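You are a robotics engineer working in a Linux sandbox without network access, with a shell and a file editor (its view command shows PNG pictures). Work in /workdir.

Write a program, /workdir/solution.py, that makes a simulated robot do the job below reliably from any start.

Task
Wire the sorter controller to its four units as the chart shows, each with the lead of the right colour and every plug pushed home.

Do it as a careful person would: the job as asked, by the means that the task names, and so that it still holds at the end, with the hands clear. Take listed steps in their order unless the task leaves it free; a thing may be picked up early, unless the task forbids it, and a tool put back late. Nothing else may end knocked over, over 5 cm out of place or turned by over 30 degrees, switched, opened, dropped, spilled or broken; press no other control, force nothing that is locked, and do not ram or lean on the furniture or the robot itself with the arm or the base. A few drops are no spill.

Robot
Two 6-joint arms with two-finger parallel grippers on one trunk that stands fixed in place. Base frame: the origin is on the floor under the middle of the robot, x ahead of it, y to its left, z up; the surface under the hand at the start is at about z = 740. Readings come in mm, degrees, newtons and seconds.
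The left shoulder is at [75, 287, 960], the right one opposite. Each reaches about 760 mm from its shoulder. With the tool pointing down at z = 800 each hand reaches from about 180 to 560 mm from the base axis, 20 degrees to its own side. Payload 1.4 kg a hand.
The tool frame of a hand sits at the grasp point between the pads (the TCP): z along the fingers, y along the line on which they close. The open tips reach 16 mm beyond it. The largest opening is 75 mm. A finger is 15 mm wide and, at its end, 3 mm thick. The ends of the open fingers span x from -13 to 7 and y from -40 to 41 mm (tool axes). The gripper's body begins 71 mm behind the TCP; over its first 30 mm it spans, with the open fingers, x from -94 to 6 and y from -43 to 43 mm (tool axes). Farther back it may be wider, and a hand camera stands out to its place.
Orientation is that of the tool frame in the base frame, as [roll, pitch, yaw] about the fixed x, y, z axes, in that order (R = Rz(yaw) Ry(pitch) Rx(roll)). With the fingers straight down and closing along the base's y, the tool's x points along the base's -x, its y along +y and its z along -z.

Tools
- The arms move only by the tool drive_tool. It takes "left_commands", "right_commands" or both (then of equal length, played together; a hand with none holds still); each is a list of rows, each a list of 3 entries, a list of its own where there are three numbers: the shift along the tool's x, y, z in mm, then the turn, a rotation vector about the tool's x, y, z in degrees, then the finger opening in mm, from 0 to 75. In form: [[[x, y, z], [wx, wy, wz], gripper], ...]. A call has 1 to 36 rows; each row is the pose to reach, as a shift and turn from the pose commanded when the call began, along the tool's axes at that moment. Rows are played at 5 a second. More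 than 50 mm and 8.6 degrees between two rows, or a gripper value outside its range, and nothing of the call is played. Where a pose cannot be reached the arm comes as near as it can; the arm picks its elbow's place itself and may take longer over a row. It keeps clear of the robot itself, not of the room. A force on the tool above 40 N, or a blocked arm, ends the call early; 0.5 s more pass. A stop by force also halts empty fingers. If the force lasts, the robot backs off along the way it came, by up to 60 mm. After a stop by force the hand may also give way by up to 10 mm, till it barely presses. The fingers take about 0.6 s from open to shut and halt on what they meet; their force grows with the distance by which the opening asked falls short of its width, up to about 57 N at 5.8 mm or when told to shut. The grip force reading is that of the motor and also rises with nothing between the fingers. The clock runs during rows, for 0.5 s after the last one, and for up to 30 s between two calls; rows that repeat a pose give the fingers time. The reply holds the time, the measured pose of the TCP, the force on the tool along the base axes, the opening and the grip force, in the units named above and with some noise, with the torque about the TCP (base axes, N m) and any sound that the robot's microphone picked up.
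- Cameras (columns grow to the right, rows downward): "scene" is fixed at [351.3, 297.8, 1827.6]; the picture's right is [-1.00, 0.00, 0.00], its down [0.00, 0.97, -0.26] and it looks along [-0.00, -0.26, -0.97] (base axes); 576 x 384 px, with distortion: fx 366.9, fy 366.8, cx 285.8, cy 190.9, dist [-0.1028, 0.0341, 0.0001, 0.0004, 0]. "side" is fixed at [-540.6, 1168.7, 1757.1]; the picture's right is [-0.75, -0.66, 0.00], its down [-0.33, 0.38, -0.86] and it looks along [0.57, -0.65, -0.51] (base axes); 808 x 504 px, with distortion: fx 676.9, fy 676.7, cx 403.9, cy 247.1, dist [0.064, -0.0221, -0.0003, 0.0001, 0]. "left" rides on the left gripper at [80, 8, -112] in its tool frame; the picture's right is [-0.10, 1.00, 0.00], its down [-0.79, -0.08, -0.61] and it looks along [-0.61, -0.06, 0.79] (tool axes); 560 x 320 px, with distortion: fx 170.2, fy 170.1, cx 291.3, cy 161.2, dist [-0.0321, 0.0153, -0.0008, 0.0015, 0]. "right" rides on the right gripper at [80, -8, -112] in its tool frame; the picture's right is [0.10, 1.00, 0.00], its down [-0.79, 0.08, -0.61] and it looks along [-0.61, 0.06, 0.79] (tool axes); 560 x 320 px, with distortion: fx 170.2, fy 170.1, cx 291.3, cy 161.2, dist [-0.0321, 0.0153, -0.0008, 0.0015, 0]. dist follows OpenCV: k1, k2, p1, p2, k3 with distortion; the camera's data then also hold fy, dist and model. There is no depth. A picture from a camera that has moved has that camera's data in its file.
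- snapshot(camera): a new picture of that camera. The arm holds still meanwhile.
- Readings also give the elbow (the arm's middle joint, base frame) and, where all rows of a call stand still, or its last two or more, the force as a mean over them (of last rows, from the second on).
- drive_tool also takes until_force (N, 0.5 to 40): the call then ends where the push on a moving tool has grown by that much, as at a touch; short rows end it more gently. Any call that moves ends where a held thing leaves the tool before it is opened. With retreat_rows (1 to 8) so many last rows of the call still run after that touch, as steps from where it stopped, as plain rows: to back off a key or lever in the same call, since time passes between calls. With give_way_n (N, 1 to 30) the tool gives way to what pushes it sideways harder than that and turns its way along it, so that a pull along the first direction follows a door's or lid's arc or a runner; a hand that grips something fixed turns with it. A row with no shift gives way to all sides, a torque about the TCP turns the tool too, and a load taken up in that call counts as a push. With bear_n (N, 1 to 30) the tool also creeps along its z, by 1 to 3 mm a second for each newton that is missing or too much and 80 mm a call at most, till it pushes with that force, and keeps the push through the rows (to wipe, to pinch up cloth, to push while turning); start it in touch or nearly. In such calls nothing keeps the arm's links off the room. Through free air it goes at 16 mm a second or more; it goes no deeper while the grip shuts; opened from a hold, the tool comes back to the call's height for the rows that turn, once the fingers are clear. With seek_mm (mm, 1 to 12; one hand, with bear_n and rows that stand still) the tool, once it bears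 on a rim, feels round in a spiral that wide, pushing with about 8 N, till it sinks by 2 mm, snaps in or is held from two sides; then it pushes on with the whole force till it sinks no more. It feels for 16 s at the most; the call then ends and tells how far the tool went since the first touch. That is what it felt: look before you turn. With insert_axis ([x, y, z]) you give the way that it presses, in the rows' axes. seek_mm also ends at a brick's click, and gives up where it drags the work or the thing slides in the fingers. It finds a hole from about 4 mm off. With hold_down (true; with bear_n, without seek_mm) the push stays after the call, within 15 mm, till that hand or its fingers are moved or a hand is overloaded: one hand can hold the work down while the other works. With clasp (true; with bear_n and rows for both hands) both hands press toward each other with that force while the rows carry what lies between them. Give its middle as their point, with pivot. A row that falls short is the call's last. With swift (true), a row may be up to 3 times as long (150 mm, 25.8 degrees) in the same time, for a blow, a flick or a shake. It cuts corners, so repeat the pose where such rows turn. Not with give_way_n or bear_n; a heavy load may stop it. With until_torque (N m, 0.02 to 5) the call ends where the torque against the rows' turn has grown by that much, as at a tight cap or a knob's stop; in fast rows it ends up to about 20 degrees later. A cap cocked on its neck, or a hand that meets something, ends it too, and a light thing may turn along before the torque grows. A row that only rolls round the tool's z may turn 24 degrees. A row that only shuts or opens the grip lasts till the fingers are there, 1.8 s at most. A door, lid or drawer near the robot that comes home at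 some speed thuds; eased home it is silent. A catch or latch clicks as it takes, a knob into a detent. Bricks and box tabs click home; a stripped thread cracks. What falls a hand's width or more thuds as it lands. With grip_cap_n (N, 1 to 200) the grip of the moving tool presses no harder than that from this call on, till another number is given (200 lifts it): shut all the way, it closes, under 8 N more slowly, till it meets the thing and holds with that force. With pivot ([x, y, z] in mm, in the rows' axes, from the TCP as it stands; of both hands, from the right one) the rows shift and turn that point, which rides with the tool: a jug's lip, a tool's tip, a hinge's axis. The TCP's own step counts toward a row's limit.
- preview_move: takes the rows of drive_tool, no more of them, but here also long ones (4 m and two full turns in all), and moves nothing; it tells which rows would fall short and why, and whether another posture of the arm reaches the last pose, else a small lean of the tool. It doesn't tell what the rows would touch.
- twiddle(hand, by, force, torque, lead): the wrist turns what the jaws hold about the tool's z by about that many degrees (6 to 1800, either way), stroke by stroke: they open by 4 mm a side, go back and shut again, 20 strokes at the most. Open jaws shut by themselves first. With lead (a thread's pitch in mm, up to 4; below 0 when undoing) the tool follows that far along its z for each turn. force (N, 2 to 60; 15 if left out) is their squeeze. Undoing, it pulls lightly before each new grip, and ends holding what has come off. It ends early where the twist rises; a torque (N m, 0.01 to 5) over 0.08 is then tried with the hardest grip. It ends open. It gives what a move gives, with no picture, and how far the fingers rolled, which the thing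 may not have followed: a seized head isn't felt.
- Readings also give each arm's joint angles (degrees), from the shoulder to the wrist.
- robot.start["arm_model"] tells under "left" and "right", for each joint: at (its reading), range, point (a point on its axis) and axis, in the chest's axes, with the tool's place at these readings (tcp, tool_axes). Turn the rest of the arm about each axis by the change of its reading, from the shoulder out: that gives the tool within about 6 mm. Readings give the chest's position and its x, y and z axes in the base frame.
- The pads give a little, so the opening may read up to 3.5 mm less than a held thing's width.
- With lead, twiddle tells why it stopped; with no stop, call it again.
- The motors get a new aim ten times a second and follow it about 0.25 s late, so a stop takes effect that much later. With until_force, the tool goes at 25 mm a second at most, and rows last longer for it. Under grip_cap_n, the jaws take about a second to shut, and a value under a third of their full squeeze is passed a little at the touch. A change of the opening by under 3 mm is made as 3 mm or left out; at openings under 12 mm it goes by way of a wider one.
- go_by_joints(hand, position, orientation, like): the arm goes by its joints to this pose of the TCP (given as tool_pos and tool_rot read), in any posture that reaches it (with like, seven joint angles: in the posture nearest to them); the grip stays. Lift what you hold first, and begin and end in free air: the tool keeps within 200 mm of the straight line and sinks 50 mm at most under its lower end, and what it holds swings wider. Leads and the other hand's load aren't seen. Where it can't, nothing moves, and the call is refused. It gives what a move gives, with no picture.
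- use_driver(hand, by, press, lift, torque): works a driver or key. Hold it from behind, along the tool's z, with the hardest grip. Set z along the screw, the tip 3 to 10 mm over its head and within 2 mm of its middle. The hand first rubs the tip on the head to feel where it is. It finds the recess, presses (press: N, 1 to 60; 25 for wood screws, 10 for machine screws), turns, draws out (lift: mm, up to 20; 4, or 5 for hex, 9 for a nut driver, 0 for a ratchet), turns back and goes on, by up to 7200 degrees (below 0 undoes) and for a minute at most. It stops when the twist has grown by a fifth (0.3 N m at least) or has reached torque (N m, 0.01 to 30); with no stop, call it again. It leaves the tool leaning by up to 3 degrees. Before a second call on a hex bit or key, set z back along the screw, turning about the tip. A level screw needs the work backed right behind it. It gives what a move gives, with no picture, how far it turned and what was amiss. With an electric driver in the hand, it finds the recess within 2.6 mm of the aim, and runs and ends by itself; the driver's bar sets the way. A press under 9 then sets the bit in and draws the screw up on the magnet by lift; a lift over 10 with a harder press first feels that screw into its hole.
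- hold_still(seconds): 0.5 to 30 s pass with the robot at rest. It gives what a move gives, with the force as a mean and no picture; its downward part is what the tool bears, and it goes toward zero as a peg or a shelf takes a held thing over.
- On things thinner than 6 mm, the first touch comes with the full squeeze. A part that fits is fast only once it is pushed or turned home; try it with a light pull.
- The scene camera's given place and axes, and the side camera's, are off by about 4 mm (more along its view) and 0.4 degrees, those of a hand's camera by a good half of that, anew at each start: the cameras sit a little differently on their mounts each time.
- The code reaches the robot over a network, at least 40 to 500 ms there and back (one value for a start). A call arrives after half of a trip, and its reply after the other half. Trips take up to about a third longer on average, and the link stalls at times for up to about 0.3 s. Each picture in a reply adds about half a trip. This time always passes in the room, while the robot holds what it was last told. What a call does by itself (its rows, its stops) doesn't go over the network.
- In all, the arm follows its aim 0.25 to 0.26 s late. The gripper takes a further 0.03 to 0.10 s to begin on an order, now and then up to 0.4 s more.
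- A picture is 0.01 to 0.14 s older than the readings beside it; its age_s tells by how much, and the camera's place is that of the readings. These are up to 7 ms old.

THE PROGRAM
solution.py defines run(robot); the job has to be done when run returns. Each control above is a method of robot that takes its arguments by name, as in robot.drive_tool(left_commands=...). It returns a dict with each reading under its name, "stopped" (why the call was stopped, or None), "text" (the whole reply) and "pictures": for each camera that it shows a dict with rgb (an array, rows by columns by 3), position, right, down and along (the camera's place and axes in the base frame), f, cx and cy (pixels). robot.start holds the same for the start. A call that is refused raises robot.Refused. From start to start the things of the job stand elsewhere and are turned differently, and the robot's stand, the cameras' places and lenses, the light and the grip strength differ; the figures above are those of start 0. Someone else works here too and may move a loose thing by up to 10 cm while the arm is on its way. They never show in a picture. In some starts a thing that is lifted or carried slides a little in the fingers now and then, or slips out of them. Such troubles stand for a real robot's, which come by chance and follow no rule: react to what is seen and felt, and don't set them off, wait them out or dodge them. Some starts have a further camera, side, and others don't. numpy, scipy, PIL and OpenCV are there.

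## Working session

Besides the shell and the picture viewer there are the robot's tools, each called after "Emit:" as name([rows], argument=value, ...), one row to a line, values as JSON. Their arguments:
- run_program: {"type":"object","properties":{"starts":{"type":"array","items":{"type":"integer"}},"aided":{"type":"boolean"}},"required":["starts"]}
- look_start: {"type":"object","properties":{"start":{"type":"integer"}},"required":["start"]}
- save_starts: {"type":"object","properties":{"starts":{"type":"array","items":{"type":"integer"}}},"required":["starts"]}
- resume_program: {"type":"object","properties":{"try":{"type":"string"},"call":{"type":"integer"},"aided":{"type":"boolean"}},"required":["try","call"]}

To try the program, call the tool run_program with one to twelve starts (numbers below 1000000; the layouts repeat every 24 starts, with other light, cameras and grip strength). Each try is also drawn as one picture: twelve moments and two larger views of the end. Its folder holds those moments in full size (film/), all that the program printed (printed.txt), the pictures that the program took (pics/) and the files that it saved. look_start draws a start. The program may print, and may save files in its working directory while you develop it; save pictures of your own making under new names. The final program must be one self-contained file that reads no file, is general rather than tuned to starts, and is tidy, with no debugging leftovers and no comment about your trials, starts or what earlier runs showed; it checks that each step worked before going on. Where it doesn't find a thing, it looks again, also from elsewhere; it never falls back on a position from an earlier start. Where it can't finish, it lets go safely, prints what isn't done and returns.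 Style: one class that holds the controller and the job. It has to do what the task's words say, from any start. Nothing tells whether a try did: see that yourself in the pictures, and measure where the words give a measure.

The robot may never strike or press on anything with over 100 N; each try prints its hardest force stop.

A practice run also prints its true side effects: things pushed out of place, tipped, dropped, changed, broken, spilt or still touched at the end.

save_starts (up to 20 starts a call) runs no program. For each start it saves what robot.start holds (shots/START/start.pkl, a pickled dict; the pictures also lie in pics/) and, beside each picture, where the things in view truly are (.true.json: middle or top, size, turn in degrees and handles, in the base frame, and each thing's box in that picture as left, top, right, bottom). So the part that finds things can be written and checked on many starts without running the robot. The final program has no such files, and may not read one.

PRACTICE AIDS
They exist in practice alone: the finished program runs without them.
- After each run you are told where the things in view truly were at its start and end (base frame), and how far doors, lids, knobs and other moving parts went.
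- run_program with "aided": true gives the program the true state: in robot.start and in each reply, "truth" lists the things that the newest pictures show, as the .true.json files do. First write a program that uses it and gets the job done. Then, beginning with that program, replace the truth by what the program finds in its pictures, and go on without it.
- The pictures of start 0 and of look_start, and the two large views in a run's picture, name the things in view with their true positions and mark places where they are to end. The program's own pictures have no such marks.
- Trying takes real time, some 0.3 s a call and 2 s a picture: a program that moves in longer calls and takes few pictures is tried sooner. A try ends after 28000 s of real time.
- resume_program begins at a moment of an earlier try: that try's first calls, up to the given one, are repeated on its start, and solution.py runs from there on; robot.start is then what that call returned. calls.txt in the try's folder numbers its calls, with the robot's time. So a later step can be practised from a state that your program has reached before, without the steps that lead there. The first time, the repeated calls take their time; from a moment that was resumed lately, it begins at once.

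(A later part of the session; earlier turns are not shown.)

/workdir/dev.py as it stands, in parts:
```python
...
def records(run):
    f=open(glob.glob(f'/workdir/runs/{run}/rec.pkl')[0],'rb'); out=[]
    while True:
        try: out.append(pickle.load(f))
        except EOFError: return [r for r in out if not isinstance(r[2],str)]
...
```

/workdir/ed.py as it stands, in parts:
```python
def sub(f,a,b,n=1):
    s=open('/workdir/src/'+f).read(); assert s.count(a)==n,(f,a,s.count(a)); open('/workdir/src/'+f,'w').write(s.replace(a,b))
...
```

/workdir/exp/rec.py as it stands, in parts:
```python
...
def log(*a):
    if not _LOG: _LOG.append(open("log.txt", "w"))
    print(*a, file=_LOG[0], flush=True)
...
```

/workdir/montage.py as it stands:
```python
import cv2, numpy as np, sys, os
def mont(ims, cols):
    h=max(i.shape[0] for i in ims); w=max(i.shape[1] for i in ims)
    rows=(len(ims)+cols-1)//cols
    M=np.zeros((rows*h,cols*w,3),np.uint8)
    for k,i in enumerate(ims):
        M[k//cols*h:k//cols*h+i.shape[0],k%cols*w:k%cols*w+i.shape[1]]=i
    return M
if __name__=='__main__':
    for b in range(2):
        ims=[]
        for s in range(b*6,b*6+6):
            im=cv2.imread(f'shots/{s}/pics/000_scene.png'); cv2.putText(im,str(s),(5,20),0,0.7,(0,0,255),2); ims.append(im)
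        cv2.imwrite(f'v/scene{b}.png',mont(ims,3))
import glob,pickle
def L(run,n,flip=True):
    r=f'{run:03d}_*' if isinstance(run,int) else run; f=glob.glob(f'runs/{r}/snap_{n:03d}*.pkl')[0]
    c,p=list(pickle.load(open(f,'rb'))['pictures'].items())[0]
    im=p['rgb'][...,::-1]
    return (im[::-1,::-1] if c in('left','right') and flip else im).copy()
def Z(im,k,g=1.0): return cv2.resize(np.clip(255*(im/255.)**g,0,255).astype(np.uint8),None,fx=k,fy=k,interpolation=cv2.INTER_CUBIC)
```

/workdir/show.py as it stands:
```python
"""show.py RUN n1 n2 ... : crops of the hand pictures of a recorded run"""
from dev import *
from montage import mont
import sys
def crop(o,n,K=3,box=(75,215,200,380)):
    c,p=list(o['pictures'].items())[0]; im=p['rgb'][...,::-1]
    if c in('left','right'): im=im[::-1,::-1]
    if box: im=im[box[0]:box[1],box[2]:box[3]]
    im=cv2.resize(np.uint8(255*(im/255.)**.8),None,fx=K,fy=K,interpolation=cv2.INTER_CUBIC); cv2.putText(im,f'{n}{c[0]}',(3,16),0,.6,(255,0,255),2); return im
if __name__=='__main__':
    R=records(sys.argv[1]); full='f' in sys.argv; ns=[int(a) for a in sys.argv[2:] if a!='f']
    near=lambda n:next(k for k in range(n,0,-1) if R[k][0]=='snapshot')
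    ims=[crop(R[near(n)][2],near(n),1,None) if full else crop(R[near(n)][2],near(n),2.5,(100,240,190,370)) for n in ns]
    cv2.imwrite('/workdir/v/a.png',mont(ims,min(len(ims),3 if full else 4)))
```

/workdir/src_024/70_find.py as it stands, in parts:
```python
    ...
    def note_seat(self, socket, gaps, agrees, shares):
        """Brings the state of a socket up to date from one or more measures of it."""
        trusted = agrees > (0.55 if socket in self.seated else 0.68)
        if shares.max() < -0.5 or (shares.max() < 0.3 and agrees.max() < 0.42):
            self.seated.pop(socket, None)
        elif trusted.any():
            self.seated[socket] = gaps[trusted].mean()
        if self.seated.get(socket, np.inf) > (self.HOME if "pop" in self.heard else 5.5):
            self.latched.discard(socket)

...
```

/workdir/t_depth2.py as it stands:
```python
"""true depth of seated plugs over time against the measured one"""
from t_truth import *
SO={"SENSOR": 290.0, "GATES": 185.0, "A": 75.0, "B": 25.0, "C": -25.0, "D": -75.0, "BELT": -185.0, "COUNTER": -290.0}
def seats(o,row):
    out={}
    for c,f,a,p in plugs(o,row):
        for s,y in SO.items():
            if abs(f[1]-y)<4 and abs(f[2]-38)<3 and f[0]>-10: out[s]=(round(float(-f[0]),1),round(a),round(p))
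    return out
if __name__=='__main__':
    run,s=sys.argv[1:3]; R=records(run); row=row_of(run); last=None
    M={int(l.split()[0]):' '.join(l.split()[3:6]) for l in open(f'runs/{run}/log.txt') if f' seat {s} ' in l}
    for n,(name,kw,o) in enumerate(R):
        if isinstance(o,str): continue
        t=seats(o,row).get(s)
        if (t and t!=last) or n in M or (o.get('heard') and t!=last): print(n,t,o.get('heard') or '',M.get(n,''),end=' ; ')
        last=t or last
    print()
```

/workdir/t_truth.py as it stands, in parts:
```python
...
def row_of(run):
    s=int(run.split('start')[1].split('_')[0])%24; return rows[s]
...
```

View /workdir/runs/053_start107/film.png

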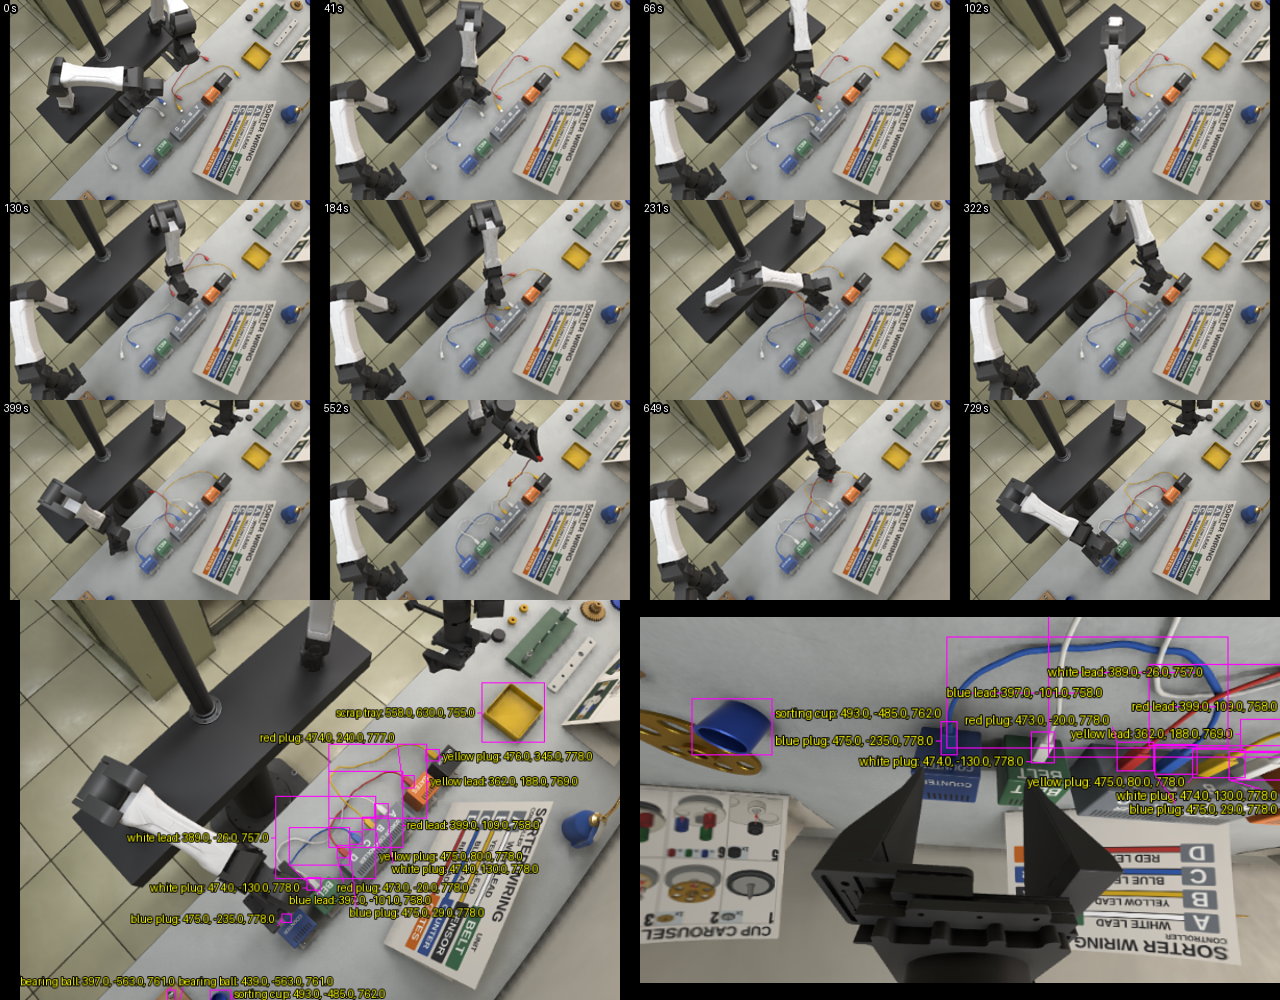

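```bash
cd /workdir && grep STOP runs/053_start107/log.txt | cut -c1-200; cat > t_share.py <<'EOF'
"""seat measures whose colour test speaks against a plug"""
from t_depth2 import *
for run in sorted(os.path.basename(d) for p in sys.argv[1:] for d in glob.glob(f'runs/{p}')):
    L=[l.split() for l in open(f'runs/{run}/log.txt')]
    L=[w for w in L if len(w)>5 and w[1]=='seat' and float(w[5])<-0.3 and float(w[4])>0.45]
    if not L: continue
    R=records(run); row=row_of(run)
    print(run,*['%s %s a%s s%s %s;'%(w[0],w[2],w[4],w[5],'IN' if w[2] in seats(R[int(w[0])][2],row) else 'empty') for w in L])
EOF
python3 t_share.py '048*' '049*' '050*' '051*' '052*' | cut -c1-400; python3 show.py 052_start113 77 100 123 147
```

```text
142    STOP stopped in row 9 (left hand): the arm was blocked; the commanded pose is now the measured one
050_start106 155 SENSOR a0.51 s-1.00 empty;
052_start112 166 C a0.78 s-0.36 IN;
052_start113 76 A a0.81 s-0.55 IN; 100 A a0.87 s-0.94 IN;
```

View /workdir/v/a.png

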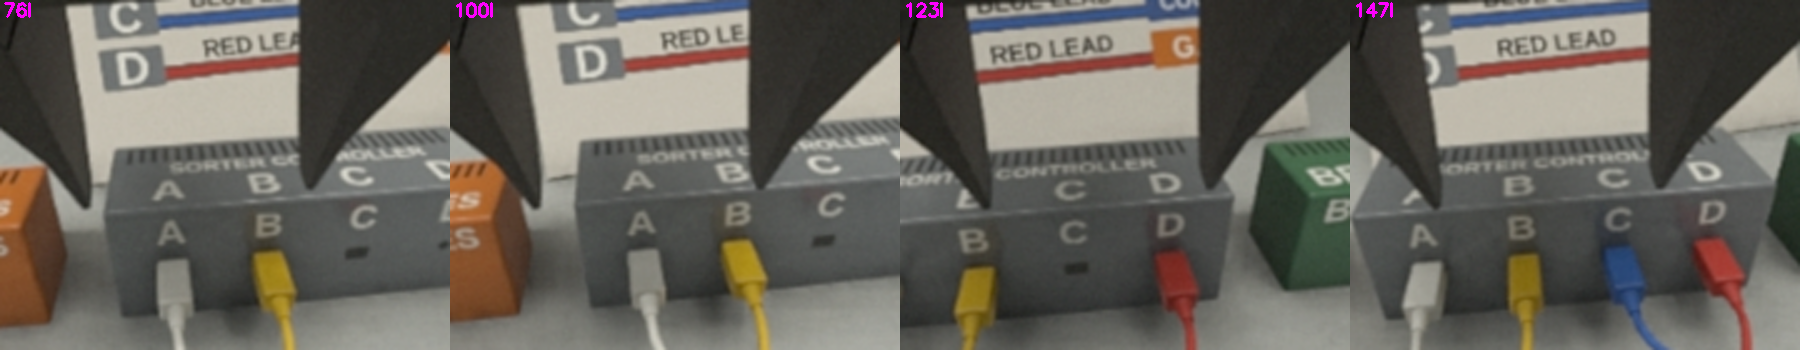

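```bash
cd /workdir && python3 - <<'EOF'
from ed import *
sub('70_find.py',"if shares.max() < -0.5 or (shares.max() < 0.3 and agrees.max() < 0.42):","if shares.max() < 0.3 and agrees.max() < (0.68 if shares.max() < -0.5 else 0.42):")
EOF
python3 mk.py && python3 t_tidy.py; python3 mk.py job; cp -r src src_025
```

```text
1665 lines
left 1265             return np.log(self.cross_edges(view, fit[0]) + 0.025).sum() + fit[1] - odds
unused __init__
local plug_edges {'_reach'}
size fit 33
1722 lines
```

Emit:
run_program(starts=[117,119,120,123,124,125,126,127,128,131,138,130], aided=true)

```text
start 117: the program ran to its end; ended at 370 s after 234 calls; force stops 0; side effects: none; picture: runs/055_start117/film.png
truly, at the start (base frame, mm): yellow lead middle [402.0, 199.0, 743.0]; yellow plug middle [526.0, 373.0, 747.0], turned -101.0 degrees; yellow plug middle [453.0, -10.0, 747.0], turned -101.0 degrees; red lead middle [423.0, 202.0, 743.0]; red plug middle [525.0, 323.0, 747.0], turned -107.0 degrees; red plug middle [442.0, 45.0, 747.0], turned -107.0 degrees; white lead middle [338.0, -317.0, 742.0]; white plug middle [380.0, -107.0, 747.0], turned -77.0 degrees; white plug middle [466.0, -488.0, 747.0], turned -77.0 degrees; blue lead middle [444.0, -326.0, 743.0]; blue plug middle [477.0, -171.0, 747.0], turned -78.0 degrees; blue plug middle [537.0, -455.0, 747.0], turned -78.0 degrees; bearing ball middle [447.0, -663.0, 761.0], turned -90.0 degrees; bearing ball middle [447.0, -705.0, 761.0], turned -90.0 degrees; bearing ball middle [489.0, -663.0, 761.0], turned -90.0 degrees; sorting cup middle [543.0, -585.0, 762.0], turned -90.0 degrees
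truly, at the end (base frame, mm): yellow lead middle [398.0, 114.0, 755.0]; yellow plug middle [526.0, 245.0, 778.0], turned -90.0 degrees; yellow plug middle [525.0, -20.0, 778.0], turned -90.0 degrees; red lead middle [444.0, 10.0, 764.0]; red plug middle [523.0, 140.0, 778.0], turned -91.0 degrees; red plug middle [523.0, -120.0, 777.0], turned -90.0 degrees; white lead middle [397.0, -100.0, 756.0]; white plug middle [524.0, 30.0, 778.0], turned -91.0 degrees; white plug middle [524.0, -230.0, 778.0], turned -90.0 degrees; blue lead middle [449.0, -202.0, 758.0]; blue plug middle [525.0, -70.0, 778.0], turned -90.0 degrees; blue plug middle [525.0, -335.0, 777.0], turned -90.0 degrees; bearing ball middle [447.0, -663.0, 761.0], turned -90.0 degrees; sorting cup middle [543.0, -585.0, 762.0], turned -90.0 degrees; bearing ball middle [489.0, -663.0, 761.0], turned -90.0 degrees; bearing ball middle [447.0, -705.0, 761.0], turned -90.0 degrees
All eight plugs are home.

start 119: the program ran to its end; ended at 596 s after 343 calls; force stops 0; side effects: none; picture: runs/055_start119/film.png
truly, at the start (base frame, mm): yellow lead middle [347.0, 209.0, 743.0]; yellow plug middle [416.0, 411.0, 747.0], turned -84.0 degrees; yellow plug middle [455.0, 23.0, 747.0], turned -84.0 degrees; red lead middle [365.0, 206.0, 743.0]; red plug middle [387.0, 362.0, 747.0], turned -75.0 degrees; red plug middle [464.0, 82.0, 747.0], turned -75.0 degrees; white lead middle [320.0, -221.0, 743.0]; white plug middle [418.0, -31.0, 747.0], turned -93.0 degrees; white plug middle [396.0, -420.0, 747.0], turned -93.0 degrees; blue lead middle [432.0, -277.0, 743.0]; blue plug middle [445.0, -119.0, 747.0], turned -70.0 degrees; blue plug middle [542.0, -392.0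, 747.0], turned -70.0 degrees
truly, at the end (base frame, mm): yellow lead middle [349.0, 159.0, 756.0]; yellow plug middle [476.0, 295.0, 778.0], turned -90.0 degrees; yellow plug middle [476.0, 30.0, 778.0], turned -90.0 degrees; red lead middle [415.0, 65.0, 772.0]; red plug middle [474.0, 190.0, 778.0], turned -89.0 degrees; red plug middle [474.0, -70.0, 778.0], turned -91.0 degrees; white lead middle [347.0, -50.0, 756.0]; white plug middle [474.0, 80.0, 778.0], turned -90.0 degrees; white plug middle [474.0, -180.0, 778.0], turned -90.0 degrees; blue lead middle [399.0, -153.0, 758.0]; blue plug middle [475.0, -20.0, 778.0], turned -90.0 degrees; blue plug middle [475.0, -285.0, 778.0], turned -89.0 degrees; bearing ball middle [397.0, -613.0, 761.0], turned -90.0 degrees; sorting cup middle [493.0, -535.0, 762.0], turned -90.0 degrees; bearing ball middle [439.0, -613.0, 761.0], turned -90.0 degrees; bearing ball middle [397.0, -655.0, 761.0], turned -90.0 degrees
All eight plugs are home.

start 120: the program ran to its end; ended at 567 s after 333 calls; force stops 0; side effects: none; picture: runs/055_start120/film.png
truly, at the start (base frame, mm): yellow lead middle [353.0, 197.0, 743.0]; yellow plug middle [455.0, 386.0, 747.0], turned -94.0 degrees; yellow plug middle [429.0, -3.0, 747.0], turned -94.0 degrees; red lead middle [392.0, 200.0, 743.0]; red plug middle [458.0, 343.0, 747.0], turned -91.0 degrees; red plug middle [451.0, 53.0, 747.0], turned -91.0 degrees; white lead middle [414.0, -306.0, 743.0]; white plug middle [458.0, -80.0, 747.0], turned -78.0 degrees; white plug middle [538.0, -462.0, 747.0], turned -78.0 degrees; blue lead middle [430.0, -294.0, 743.0]; blue plug middle [530.0, -171.0, 747.0], turned -105.0 degrees;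 blue plug middle [454.0, -451.0, 747.0], turned -105.0 degrees; scrap tray middle [558.0, 530.0, 755.0], turned -90.0 degrees; hand wheel middle [368.0, 735.0, 748.0], turned -90.0 degrees
truly, at the end (base frame, mm): yellow lead middle [348.0, 118.0, 755.0]; yellow plug middle [476.0, 245.0, 778.0], turned -90.0 degrees; yellow plug middle [475.0, -20.0, 778.0], turned -90.0 degrees; red lead middle [395.0, 7.0, 766.0]; red plug middle [473.0, 140.0, 778.0], turned -90.0 degrees; red plug middle [474.0, -120.0, 778.0], turned -89.0 degrees; white lead middle [350.0, -126.0, 757.0]; white plug middle [474.0, 30.0, 778.0], turned -91.0 degrees; white plug middle [473.0, -231.0, 778.0], turned -89.0 degrees; blue lead middle [399.0, -202.0, 758.0]; blue plug middle [475.0, -70.0, 778.0], turned -90.0 degrees; blue plug middle [475.0, -335.0, 778.0], turned -90.0 degrees; sorting cup middle [493.0, -585.0, 762.0], turned -90.0 degrees; bearing ball middle [397.0, -663.0, 761.0], turned -90.0 degrees; bearing ball middle [439.0, -663.0, 761.0], turned -90.0 degrees; bearing ball middle [397.0, -705.0, 761.0], turned -90.0 degrees
All eight plugs are home.

start 123: the program ran to its end; ended at 617 s after 286 calls; force stops 0; side effects: none; picture: runs/055_start123/film.png
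truly, at the start (base frame, mm): yellow lead middle [304.0, 208.0, 743.0]; yellow plug middle [350.0, 418.0, 747.0], turned -78.0 degrees; yellow plug middle [433.0, 37.0, 747.0], turned -78.0 degrees; red lead middle [355.0, 263.0, 743.0]; red plug middle [424.0, 405.0, 747.0], turned -93.0 degrees; red plug middle [411.0, 115.0, 747.0], turned -93.0 degrees; white lead middle [248.0, -222.0, 707.0]; white plug middle [294.0, -14.0, 755.0], turned -67.0 degrees; white plug middle [346.0, -398.0, 749.0], turned -84.0 degrees; blue lead middle [317.0, -152.0, 743.0]; blue plug middle [417.0, -29.0, 747.0], turned -105.0 degrees; blue plug middle [341.0, -309.0, 747.0], turned -105.0 degrees
truly, at the end (base frame, mm): yellow lead middle [348.0, 160.0, 756.0]; yellow plug middle [476.0, 295.0, 778.0], turned -90.0 degrees; yellow plug middle [475.0, 30.0, 778.0], turned -89.0 degrees; red lead middle [393.0, 59.0, 769.0]; red plug middle [474.0, 190.0, 778.0], turned -90.0 degrees; red plug middle [473.0, -70.0, 777.0], turned -89.0 degrees; white lead middle [347.0, -52.0, 756.0]; white plug middle [473.0, 80.0, 778.0], turned -91.0 degrees; white plug middle [474.0, -180.0, 778.0], turned -90.0 degrees; blue lead middle [399.0, -153.0, 758.0]; blue plug middle [475.0, -20.0, 778.0], turned -90.0 degrees; blue plug middle [475.0, -285.0, 778.0], turned -90.0 degrees; bearing ball middle [397.0, -613.0, 761.0], turned -90.0 degrees; sorting cup middle [493.0, -535.0, 762.0], turned -90.0 degrees; bearing ball middle [439.0, -613.0, 761.0], turned -90.0 degrees; bearing ball middle [397.0, -655.0, 761.0], turned -90.0 degrees
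All eight plugs are home.

start 124: the program ran to its end; ended at 511 s after 281 calls; force stops 0; side effects: none; picture: runs/055_start124/film.png
truly, at the start (base frame, mm): yellow lead middle [381.0, 174.0, 743.0]; yellow plug middle [494.0, 357.0, 747.0], turned -98.0 degrees; yellow plug middle [425.0, -31.0, 747.0], turned -98.0 degrees; red lead middle [331.0, 134.0, 744.0]; red plug middle [340.0, 292.0, 747.0], turned -70.0 degrees; red plug middle [437.0, 17.0, 747.0], turned -71.0 degrees; white lead middle [263.0, -258.0, 728.0]; white plug middle [379.0, -80.0, 747.0], turned -96.0 degrees; white plug middle [318.0, -466.0, 749.0], turned -104.0 degrees; blue lead middle [387.0, -294.0, 743.0]; blue plug middle [417.0, -138.0, 747.0], turned -77.0 degrees; blue plug middle [483.0, -420.0, 747.0], turned -77.0 degrees
truly, at the end (base frame, mm): yellow lead middle [358.0, 133.0, 756.0]; yellow plug middle [476.0, 245.0, 778.0], turned -90.0 degrees; yellow plug middle [475.0, -20.0, 778.0], turned -90.0 degrees; red lead middle [396.0, 10.0, 758.0]; red plug middle [473.0, 140.0, 777.0], turned -90.0 degrees; red plug middle [474.0, -120.0, 778.0], turned -90.0 degrees; white lead middle [346.0, -99.0, 755.0]; white plug middle [473.0, 30.0, 777.0], turned -90.0 degrees; white plug middle [473.0, -230.0, 777.0], turned -90.0 degrees; blue lead middle [399.0, -203.0, 758.0]; blue plug middle [475.0, -70.0, 778.0], turned -90.0 degrees; blue plug middle [475.0, -335.0, 778.0], turned -90.0 degrees; bearing ball middle [397.0, -663.0, 761.0], turned -90.0 degrees; sorting cup middle [493.0, -585.0, 762.0], turned -90.0 degrees; bearing ball middle [439.0, -663.0, 761.0], turned -90.0 degrees; scrap tray middle [558.0, 530.0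, 755.0], turned -90.0 degrees
All eight plugs are home.

start 125: the program ran to its end; ended at 575 s after 298 calls; force stops 1, the hardest at 40 N; side effects: none; picture: runs/055_start125/film.png
truly, at the start (base frame, mm): yellow lead middle [458.0, 245.0, 743.0]; yellow plug middle [589.0, 415.0, 747.0], turned -103.0 degrees; yellow plug middle [498.0, 43.0, 747.0], turned -97.0 degrees; red lead middle [408.0, 224.0, 744.0]; red plug middle [416.0, 380.0, 747.0], turned -72.0 degrees; red plug middle [513.0, 100.0, 747.0], turned -76.0 degrees; white lead middle [314.0, -193.0, 727.0]; white plug middle [396.0, 2.0, 748.0], turned -87.0 degrees; white plug middle [400.0, -387.0, 747.0], turned -92.0 degrees; blue lead middle [519.0, -259.0, 743.0]; blue plug middle [602.0, -125.0, 747.0], turned -99.0 degrees; blue plug middle [563.0, -412.0, 747.0], turned -98.0 degrees
truly, at the end (base frame, mm): yellow lead middle [402.0, 177.0, 756.0]; yellow plug middle [525.0, 295.0, 778.0], turned -90.0 degrees; yellow plug middle [525.0, 30.0, 778.0], turned -90.0 degrees; red lead middle [444.0, 60.0, 765.0]; red plug middle [524.0, 190.0, 778.0], turned -90.0 degrees; red plug middle [524.0, -70.0, 778.0], turned -90.0 degrees; white lead middle [397.0, -49.0, 756.0]; white plug middle [524.0, 80.0, 778.0], turned -90.0 degrees; white plug middle [524.0, -180.0, 778.0], turned -90.0 degrees; blue lead middle [449.0, -152.0, 758.0]; blue plug middle [525.0, -20.0, 778.0], turned -90.0 degrees; blue plug middle [525.0, -285.0, 778.0], turned -90.0 degrees; bearing ball middle [447.0, -613.0, 761.0], turned -90.0 degrees; bearing ball middle [489.0, -613.0, 761.0], turned -90.0 degrees; sorting cup middle [543.0, -535.0, 762.0], turned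 -90.0 degrees; bearing ball middle [447.0, -655.0, 761.0], turned -90.0 degrees
All eight plugs are home.

start 126: the program ran to its end; ended at 441 s after 263 calls; force stops 0; side effects: none; picture: runs/055_start126/film.png
truly, at the start (base frame, mm): yellow lead middle [382.0, 256.0, 744.0]; yellow plug middle [441.0, 459.0, 747.0], turned -84.0 degrees; yellow plug middle [493.0, 78.0, 747.0], turned -80.0 degrees; red lead middle [386.0, 250.0, 744.0]; red plug middle [447.0, 382.0, 747.0], turned -100.0 degrees; red plug middle [465.0, 120.0, 747.0], turned -79.0 degrees; white lead middle [315.0, -177.0, 729.0]; white plug middle [389.0, 21.0, 748.0], turned -85.0 degrees; white plug middle [410.0, -367.0, 747.0], turned -89.0 degrees; blue lead middle [408.0, -162.0, 743.0]; blue plug middle [495.0, -29.0, 747.0], turned -99.0 degrees; blue plug middle [448.0, -315.0, 747.0], turned -99.0 degrees
truly, at the end (base frame, mm): yellow lead middle [426.0, 217.0, 757.0]; yellow plug middle [526.0, 345.0, 778.0], turned -90.0 degrees; yellow plug middle [525.0, 80.0, 778.0], turned -89.0 degrees; red lead middle [445.0, 114.0, 763.0]; red plug middle [524.0, 240.0, 778.0], turned -91.0 degrees; red plug middle [524.0, -20.0, 778.0], turned -90.0 degrees; white lead middle [397.0, -1.0, 756.0]; white plug middle [524.0, 130.0, 778.0], turned -90.0 degrees; white plug middle [524.0, -130.0, 778.0], turned -89.0 degrees; blue lead middle [449.0, -103.0, 758.0]; blue plug middle [526.0, 30.0, 778.0], turned -90.0 degrees; blue plug middle [525.0, -235.0, 778.0], turned -90.0 degrees; bearing ball middle [447.0, -563.0, 761.0], turned -90.0 degrees; bearing ball middle [447.0, -605.0, 761.0], turned -90.0 degrees; bearing ball middle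 [489.0, -563.0, 761.0], turned -90.0 degrees; bearing ball middle [489.0, -605.0, 761.0], turned -90.0 degrees
All eight plugs are home.

start 127: the program ran to its end; ended at 415 s after 249 calls; force stops 0; side effects: none; picture: runs/055_start127/film.png
truly, at the start (base frame, mm): yellow lead middle [379.0, 231.0, 744.0]; yellow plug middle [496.0, 415.0, 747.0], turned -99.0 degrees; yellow plug middle [432.0, 30.0, 747.0], turned -99.0 degrees; red lead middle [357.0, 239.0, 743.0]; red plug middle [391.0, 393.0, 747.0], turned -79.0 degrees; red plug middle [446.0, 108.0, 747.0], turned -79.0 degrees; white lead middle [293.0, -195.0, 743.0]; white plug middle [412.0, -17.0, 747.0], turned -100.0 degrees; white plug middle [346.0, -402.0, 747.0], turned -100.0 degrees; blue lead middle [407.0, -260.0, 743.0]; blue plug middle [430.0, -103.0, 747.0], turned -74.0 degrees; blue plug middle [509.0, -382.0, 747.0], turned -74.0 degrees
truly, at the end (base frame, mm): yellow lead middle [384.0, 186.0, 756.0]; yellow plug middle [475.0, 295.0, 778.0], turned -91.0 degrees; yellow plug middle [476.0, 30.0, 778.0], turned -90.0 degrees; red lead middle [398.0, 62.0, 759.0]; red plug middle [473.0, 189.0, 778.0], turned -88.0 degrees; red plug middle [474.0, -70.0, 778.0], turned -89.0 degrees; white lead middle [347.0, -49.0, 756.0]; white plug middle [474.0, 80.0, 778.0], turned -90.0 degrees; white plug middle [474.0, -180.0, 778.0], turned -91.0 degrees; blue lead middle [400.0, -152.0, 759.0]; blue plug middle [475.0, -20.0, 778.0], turned -91.0 degrees; blue plug middle [475.0, -285.0, 778.0], turned -90.0 degrees; bearing ball middle [397.0, -613.0, 761.0], turned -90.0 degrees; bearing ball middle [439.0, -613.0, 761.0], turned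 -90.0 degrees; sorting cup middle [493.0, -535.0, 762.0], turned -90.0 degrees; bearing ball middle [397.0, -655.0, 761.0], turned -90.0 degrees
All eight plugs are home.

start 128: the program ran to its end; ended at 458 s after 248 calls; force stops 1, the hardest at 40 N; side effects: none; picture: runs/055_start128/film.png
truly, at the start (base frame, mm): yellow lead middle [281.0, 267.0, 743.0]; yellow plug middle [377.0, 459.0, 747.0], turned -92.0 degrees; yellow plug middle [363.0, 69.0, 747.0], turned -92.0 degrees; red lead middle [443.0, 324.0, 743.0]; red plug middle [546.0, 444.0, 747.0], turned -107.0 degrees; red plug middle [459.0, 167.0, 747.0], turned -107.0 degrees; white lead middle [366.0, -167.0, 743.0]; white plug middle [456.0, 27.0, 747.0], turned -91.0 degrees; white plug middle [450.0, -363.0, 747.0], turned -91.0 degrees; blue lead middle [346.0, -54.0, 748.0]; blue plug middle [435.0, 77.0, 747.0], turned -102.0 degrees; blue plug middle [376.0, -207.0, 747.0], turned -102.0 degrees
truly, at the end (base frame, mm): yellow lead middle [347.0, 212.0, 756.0]; yellow plug middle [475.0, 345.0, 778.0], turned -89.0 degrees; yellow plug middle [476.0, 80.0, 778.0], turned -90.0 degrees; red lead middle [393.0, 109.0, 770.0]; red plug middle [474.0, 240.0, 778.0], turned -90.0 degrees; red plug middle [473.0, -20.0, 778.0], turned -89.0 degrees; white lead middle [346.0, -4.0, 755.0]; white plug middle [474.0, 130.0, 778.0], turned -89.0 degrees; white plug middle [474.0, -130.0, 778.0], turned -90.0 degrees; blue lead middle [401.0, -108.0, 760.0]; blue plug middle [476.0, 30.0, 778.0], turned -90.0 degrees; blue plug middle [475.0, -235.0, 778.0], turned -90.0 degrees; bearing ball middle [397.0, -563.0, 761.0], turned -90.0 degrees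; bearing ball middle [439.0, -563.0, 761.0], turned -90.0 degrees; bearing ball middle [397.0, -605.0, 761.0], turned -90.0 degrees; sorting cup middle [493.0, -485.0, 762.0], turned -90.0 degrees
All eight plugs are home.

start 131: the program ran to its end; ended at 662 s after 351 calls; force stops 0; side effects: none; picture: runs/055_start131/film.png
truly, at the start (base frame, mm): yellow lead middle [408.0, 293.0, 743.0]; yellow plug middle [548.0, 458.0, 747.0], turned -105.0 degrees; yellow plug middle [437.0, 84.0, 747.0], turned -103.0 degrees; red lead middle [313.0, 262.0, 743.0]; red plug middle [356.0, 413.0, 747.0], turned -82.0 degrees; red plug middle [396.0, 129.0, 747.0], turned -80.0 degrees; white lead middle [313.0, -185.0, 745.0]; white plug middle [392.0, -6.0, 747.0], turned -99.0 degrees; white plug middle [401.0, -366.0, 747.0], turned -80.0 degrees; blue lead middle [304.0, -95.0, 744.0]; blue plug middle [343.0, 48.0, 747.0], turned -89.0 degrees; blue plug middle [399.0, -206.0, 747.0], turned -66.0 degrees
truly, at the end (base frame, mm): yellow lead middle [353.0, 229.0, 755.0]; yellow plug middle [476.0, 345.0, 778.0], turned -90.0 degrees; yellow plug middle [476.0, 80.0, 778.0], turned -90.0 degrees; red lead middle [394.0, 110.0, 764.0]; red plug middle [474.0, 240.0, 778.0], turned -90.0 degrees; red plug middle [473.0, -20.0, 778.0], turned -89.0 degrees; white lead middle [388.0, -25.0, 758.0]; white plug middle [474.0, 130.0, 778.0], turned -90.0 degrees; white plug middle [474.0, -130.0, 778.0], turned -90.0 degrees; blue lead middle [399.0, -102.0, 758.0]; blue plug middle [476.0, 30.0, 778.0], turned -90.0 degrees; blue plug middle [475.0, -235.0, 778.0], turned -90.0 degrees; bearing ball middle [397.0, -563.0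, 761.0], turned -90.0 degrees; bearing ball middle [439.0, -563.0, 761.0], turned -90.0 degrees; bearing ball middle [397.0, -605.0, 761.0], turned -90.0 degrees; sorting cup middle [493.0, -485.0, 762.0], turned -90.0 degrees
All eight plugs are home.

start 138: the program ran to its end; ended at 623 s after 365 calls; force stops 0; side effects: none; picture: runs/055_start138/film.png
truly, at the start (base frame, mm): yellow lead middle [330.0, 200.0, 743.0]; yellow plug middle [456.0, 373.0, 747.0], turned -102.0 degrees; yellow plug middle [378.0, -9.0, 747.0], turned -102.0 degrees; red lead middle [370.0, 182.0, 743.0]; red plug middle [435.0, 327.0, 747.0], turned -91.0 degrees; red plug middle [431.0, 37.0, 747.0], turned -91.0 degrees; white lead middle [424.0, -271.0, 745.0]; white plug middle [446.0, -47.0, 747.0], turned -73.0 degrees; white plug middle [562.0, -419.0, 747.0], turned -73.0 degrees; blue lead middle [367.0, -303.0, 743.0]; blue plug middle [370.0, -145.0, 747.0], turned -67.0 degrees; blue plug middle [483.0, -412.0, 747.0], turned -67.0 degrees; scrap tray middle [558.0, 530.0, 755.0], turned -90.0 degrees; hand wheel middle [368.0, 735.0, 748.0], turned -90.0 degrees; wiring chart middle [695.0, -36.0, 873.0], turned -85.0 degrees
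truly, at the end (base frame, mm): yellow lead middle [348.0, 110.0, 756.0]; yellow plug middle [475.0, 245.0, 778.0], turned -91.0 degrees; yellow plug middle [475.0, -20.0, 778.0], turned -90.0 degrees; red lead middle [403.0, 15.0, 765.0]; red plug middle [474.0, 140.0, 778.0], turned -90.0 degrees; red plug middle [473.0, -120.0, 778.0], turned -89.0 degrees; white lead middle [348.0, -118.0, 757.0]; white plug middle [474.0, 30.0, 778.0], turned -90.0 degrees; white plug middle [474.0, -230.0, 778.0], turned -90.0 degrees; blue lead middle [399.0, -203.0, 759.0]; blue plug middle [475.0, -70.0, 778.0], turned -90.0 degrees; blue plug middle [475.0, -335.0, 778.0], turned -89.0 degrees; sorting cup middle [493.0, -585.0, 762.0], turned -90.0 degrees; bearing ball middle [397.0, -663.0, 761.0], turned -90.0 degrees; bearing ball middle [439.0, -663.0, 761.0], turned -90.0 degrees; bearing ball middle [397.0, -705.0, 761.0], turned -90.0 degrees
All eight plugs are home.

start 130: the program ran to its end; ended at 745 s after 417 calls; force stops 0; side effects: none; picture: runs/055_start130/film.png
truly, at the start (base frame, mm): yellow lead middle [331.0, 230.0, 744.0]; yellow plug middle [404.0, 431.0, 747.0], turned -85.0 degrees; yellow plug middle [435.0, 43.0, 747.0], turned -87.0 degrees; red lead middle [330.0, 236.0, 744.0]; red plug middle [407.0, 376.0, 747.0], turned -94.0 degrees; red plug middle [376.0, 84.0, 748.0], turned -97.0 degrees; white lead middle [399.0, -204.0, 743.0]; white plug middle [450.0, 4.0, 747.0], turned -80.0 degrees; white plug middle [520.0, -380.0, 747.0], turned -80.0 degrees; blue lead middle [369.0, -274.0, 744.0]; blue plug middle [436.0, -131.0, 747.0], turned -92.0 degrees; blue plug middle [431.0, -420.0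, 747.0], turned -91.0 degrees
truly, at the end (base frame, mm): yellow lead middle [397.0, 112.0, 758.0]; yellow plug middle [476.0, 295.0, 778.0], turned -90.0 degrees; yellow plug middle [475.0, 30.0, 778.0], turned -90.0 degrees; red lead middle [398.0, 59.0, 756.0]; red plug middle [474.0, 190.0, 778.0], turned -90.0 degrees; red plug middle [473.0, -70.0, 777.0], turned -90.0 degrees; white lead middle [402.0, -75.0, 757.0]; white plug middle [474.0, 80.0, 778.0], turned -90.0 degrees; white plug middle [474.0, -180.0, 778.0], turned -89.0 degrees; blue lead middle [398.0, -151.0, 759.0]; blue plug middle [475.0, -20.0, 778.0], turned -90.0 degrees; blue plug middle [475.0, -285.0, 778.0], turned -90.0 degrees; bearing ball middle [397.0, -613.0, 761.0], turned -90.0 degrees; sorting cup middle [493.0, -535.0, 762.0], turned -90.0 degrees; bearing ball middle [439.0, -613.0, 761.0], turned -90.0 degrees; bearing ball middle [397.0, -655.0, 761.0], turned -90.0 degrees
All eight plugs are home.
```

```bash
cd /workdir && python3 sm.py '055_start119' 055_start120 055_start131 055_start138 055_start130 055_start125 | cut -c1-260
```

```text
055_start119 14B ok, 38D[38,1,26,2,0] ok, 
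 66 A: lX SWEEP w14.8 put[-28,70 
 98 C: rX w15.0 f p22 p27! seatD,3.0,0.86,1.00 
 120 push again D: w14.7 p22 p27 p31 
 136 COUNTER: r w14.7 pitch-4 f p22 p27 seatCOUNTER,5.5,0.87,0.00 
 160 push again COUNTER: w14.8 p22! 175GATES ok, 
 198 A: haul left 5 pinch3.4 215A ok, 238SENSOR ok, 
 265 BELT: r w14.7 f p22! seatBELT,1.4,0.82,1.00 seatB,1.4,0.80,1.00 
 299 push again B: w14.7 p22 p27 p31 
 313 push again BELT: w14.7 p22 p27 p31 
END 595.9 [] Counter({'A': 1}) Counter({'B': 0, 'D': 0, 'A': 0, 'C': 0, 'COUNTER': 0, 'GATES': 0, 'SENSOR': 0, 'BELT': 0})
055_start120 
 13 shift C: haul right 8 pinch3.4 28B ok, 52D ok, 75A[38,1,26,2,-12] ok, 
 102 C: rX w15.0 f p22 p27 seatC,4.4,0.81,1.00 
 126 push again C: w15.2 p22! 
 140 COUNTER: r SWEEP w15.2 f p22 p27 seatCOUNTER,4.4,0.84,0.00 
 169 push again COUNTER: w15.2 p22! 
 183 BELT: r[38,1,34,0,12] SWEEP- w15.0 f p22! 214GATES ok, 237SENSOR ok, 
 273 push again D: w15.2 p22 p27 p31 
 287 push again A: w15.0 p22 p27 p31 
 303 push again BELT: w15.0 p22 p27 p31 
END 566.8 [] Counter() Counter({'C': 1, 'B': 0, 'D': 0, 'A': 0, 'COUNTER': 0, 'BELT': 0, 'GATES': 0, 'SENSOR': 0})
055_start131 
 14 shift SENSOR: l w14.8 put[-28,400 30C[31,0,34,0,0] ok, 54B ok, 
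 78 shift D: l w14.8 put[-28,120 
 94 A: l[38,1,26,-2,12] w15.1 pitch-13 f p22 f p22 f p22 f p22 p27 seatA,8.0,0.11,-1.00 128D[38,1,30,2,0] ok, 
 151 A: l w15.0 pitch-6 f f p22! 
 179 SENSOR: l w15.3 f f p22 f f p22 f p22 p27 seatSENSOR,5.2,0.70,1.00 
 207 push again SENSOR: w14.8 p22 p27! 223COUNTER ok, 247BELT ok, 
 271 GATES: l[22,0,34,0,0]X w15.0 put[-28,200 
 288 GATES: l w15.0 f p22! seatSENSOR,1.5,0.87,1.00 seatGATES,1.4,0.88,1.00 
 309 push again SENSOR: w14.8 p22 p27 p31 
 323 push again GATES: w14.8 p22 p27 p31 
END 661.8 [] Counter({'A': 1}) Counter({'SENSOR': 1, 'D': 1, 'C': 0, 'B': 0, 'A': 0, 'COUNTER': 0, 'BELT': 0, 'GATES': 0})
055_start138 
 13 shift BELT: r w14.9 put[-28,-420 
 29 shift A: r w15.1 put[-28,140 45C[38,0,34,0,0] ok, 69BX ok, 95D ok, 119A ok, 142GATES ok, 166SENSOR ok, 
 190 BELT: r[-6,0,26,-2,12] 
 196 BELT: r[-6,0,26,-2,12] SWEEP- w15.1 put[-28,-225 
 222 COUNTER: r SWEEP w14.7 put[-28,-335 
 256 BELT: r[38,1,30,0,0] w15.1 put[-28,-230 
 274 COUNTER: r[38,0,34,0,0] w15.1 f p22 f p22! 300BELT ok, 
 335 push again BELT: w15.1 p22 p27 p31 
END 623.1 [] Counter({'BELT': 2, 'COUNTER': 1}) Counter({'BELT': 1, 'A': 1, 'C': 0, 'B': 0, 'D': 0, 'GATES': 0, 'SENSOR': 0, 'COUNTER': 0})
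055_start130 13D ok, 
 36 A: r[38,1,34,0,12]X 
 42 A: l[31,0,30,2,-12]X 
 48 A: haul right 10 pinch0.0 pinch0.0 pinch0.0 68CX ok, 96A[31,0,30,2,-12]X ok, 127GATES[38,0,34,0,0] ok, 
 160 BELT: haul right 3 pinch3.1 
 175 B: r[12,0,26,2,-12] w15.0 put[-28,20 
 195 B: no haul [0.6 
 198 B: 
 198 unplug C: w15.0 HEARD(pop) p-14! put[-28,-25 seatC,2.0,0.16,-1.00 
 217 B: r[38,1,34,0,-12] 
 227 B: r[38,1,34,0,-12] SWEEP- w15.3 pitch-10 f f f p22 p27 seatB,5.2,0.71,1.00 
 258 push again B: w15.0 p22! 
 272 C: rX SWEEP w15.0 f f p22 p27! 304SENSOR ok, 330BELT ok, 353COUNTER ok, 
 387 push again D: w15.0 p22 p27 p31 
END 745.4 [] Counter({'A': 3, 'B': 2}) Counter({'D': 0, 'A': 0, 'C': 0, 'GATES': 0, 'BELT': 0, 'B': 0, 'SENSOR': 0, 'COUNTER': 0})
055_start125 
 13 C: haul right 17 pinch3.6 30C ok, 55B ok, 79D ok, 104A ok, 
 129 GATES: l w14.9 f f f p22 p27! seatGATES,1.3,0.80,1.00 
 153 push again GATES: w14.9 p22 p27 p31 169SENSOR ok, 
 194 COUNTER: r w14.9 f STOP(stopped in row 9 (right hand) p22 p16 STOP(stopped in row 9 (right hand) p27 p16 seatCOUNTER,6.5,0.77,0.00 
 219 push again COUNTER: w14.9 p22! 233BELT ok, 
 268 push again GATES: w14.9 p22 p27 p31 
END 574.9 [] Counter() Counter({'C': 0, 'B': 0, 'D': 0, 'A': 0, 'GATES': 0, 'SENSOR': 0, 'COUNTER': 0, 'BELT': 0})
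```

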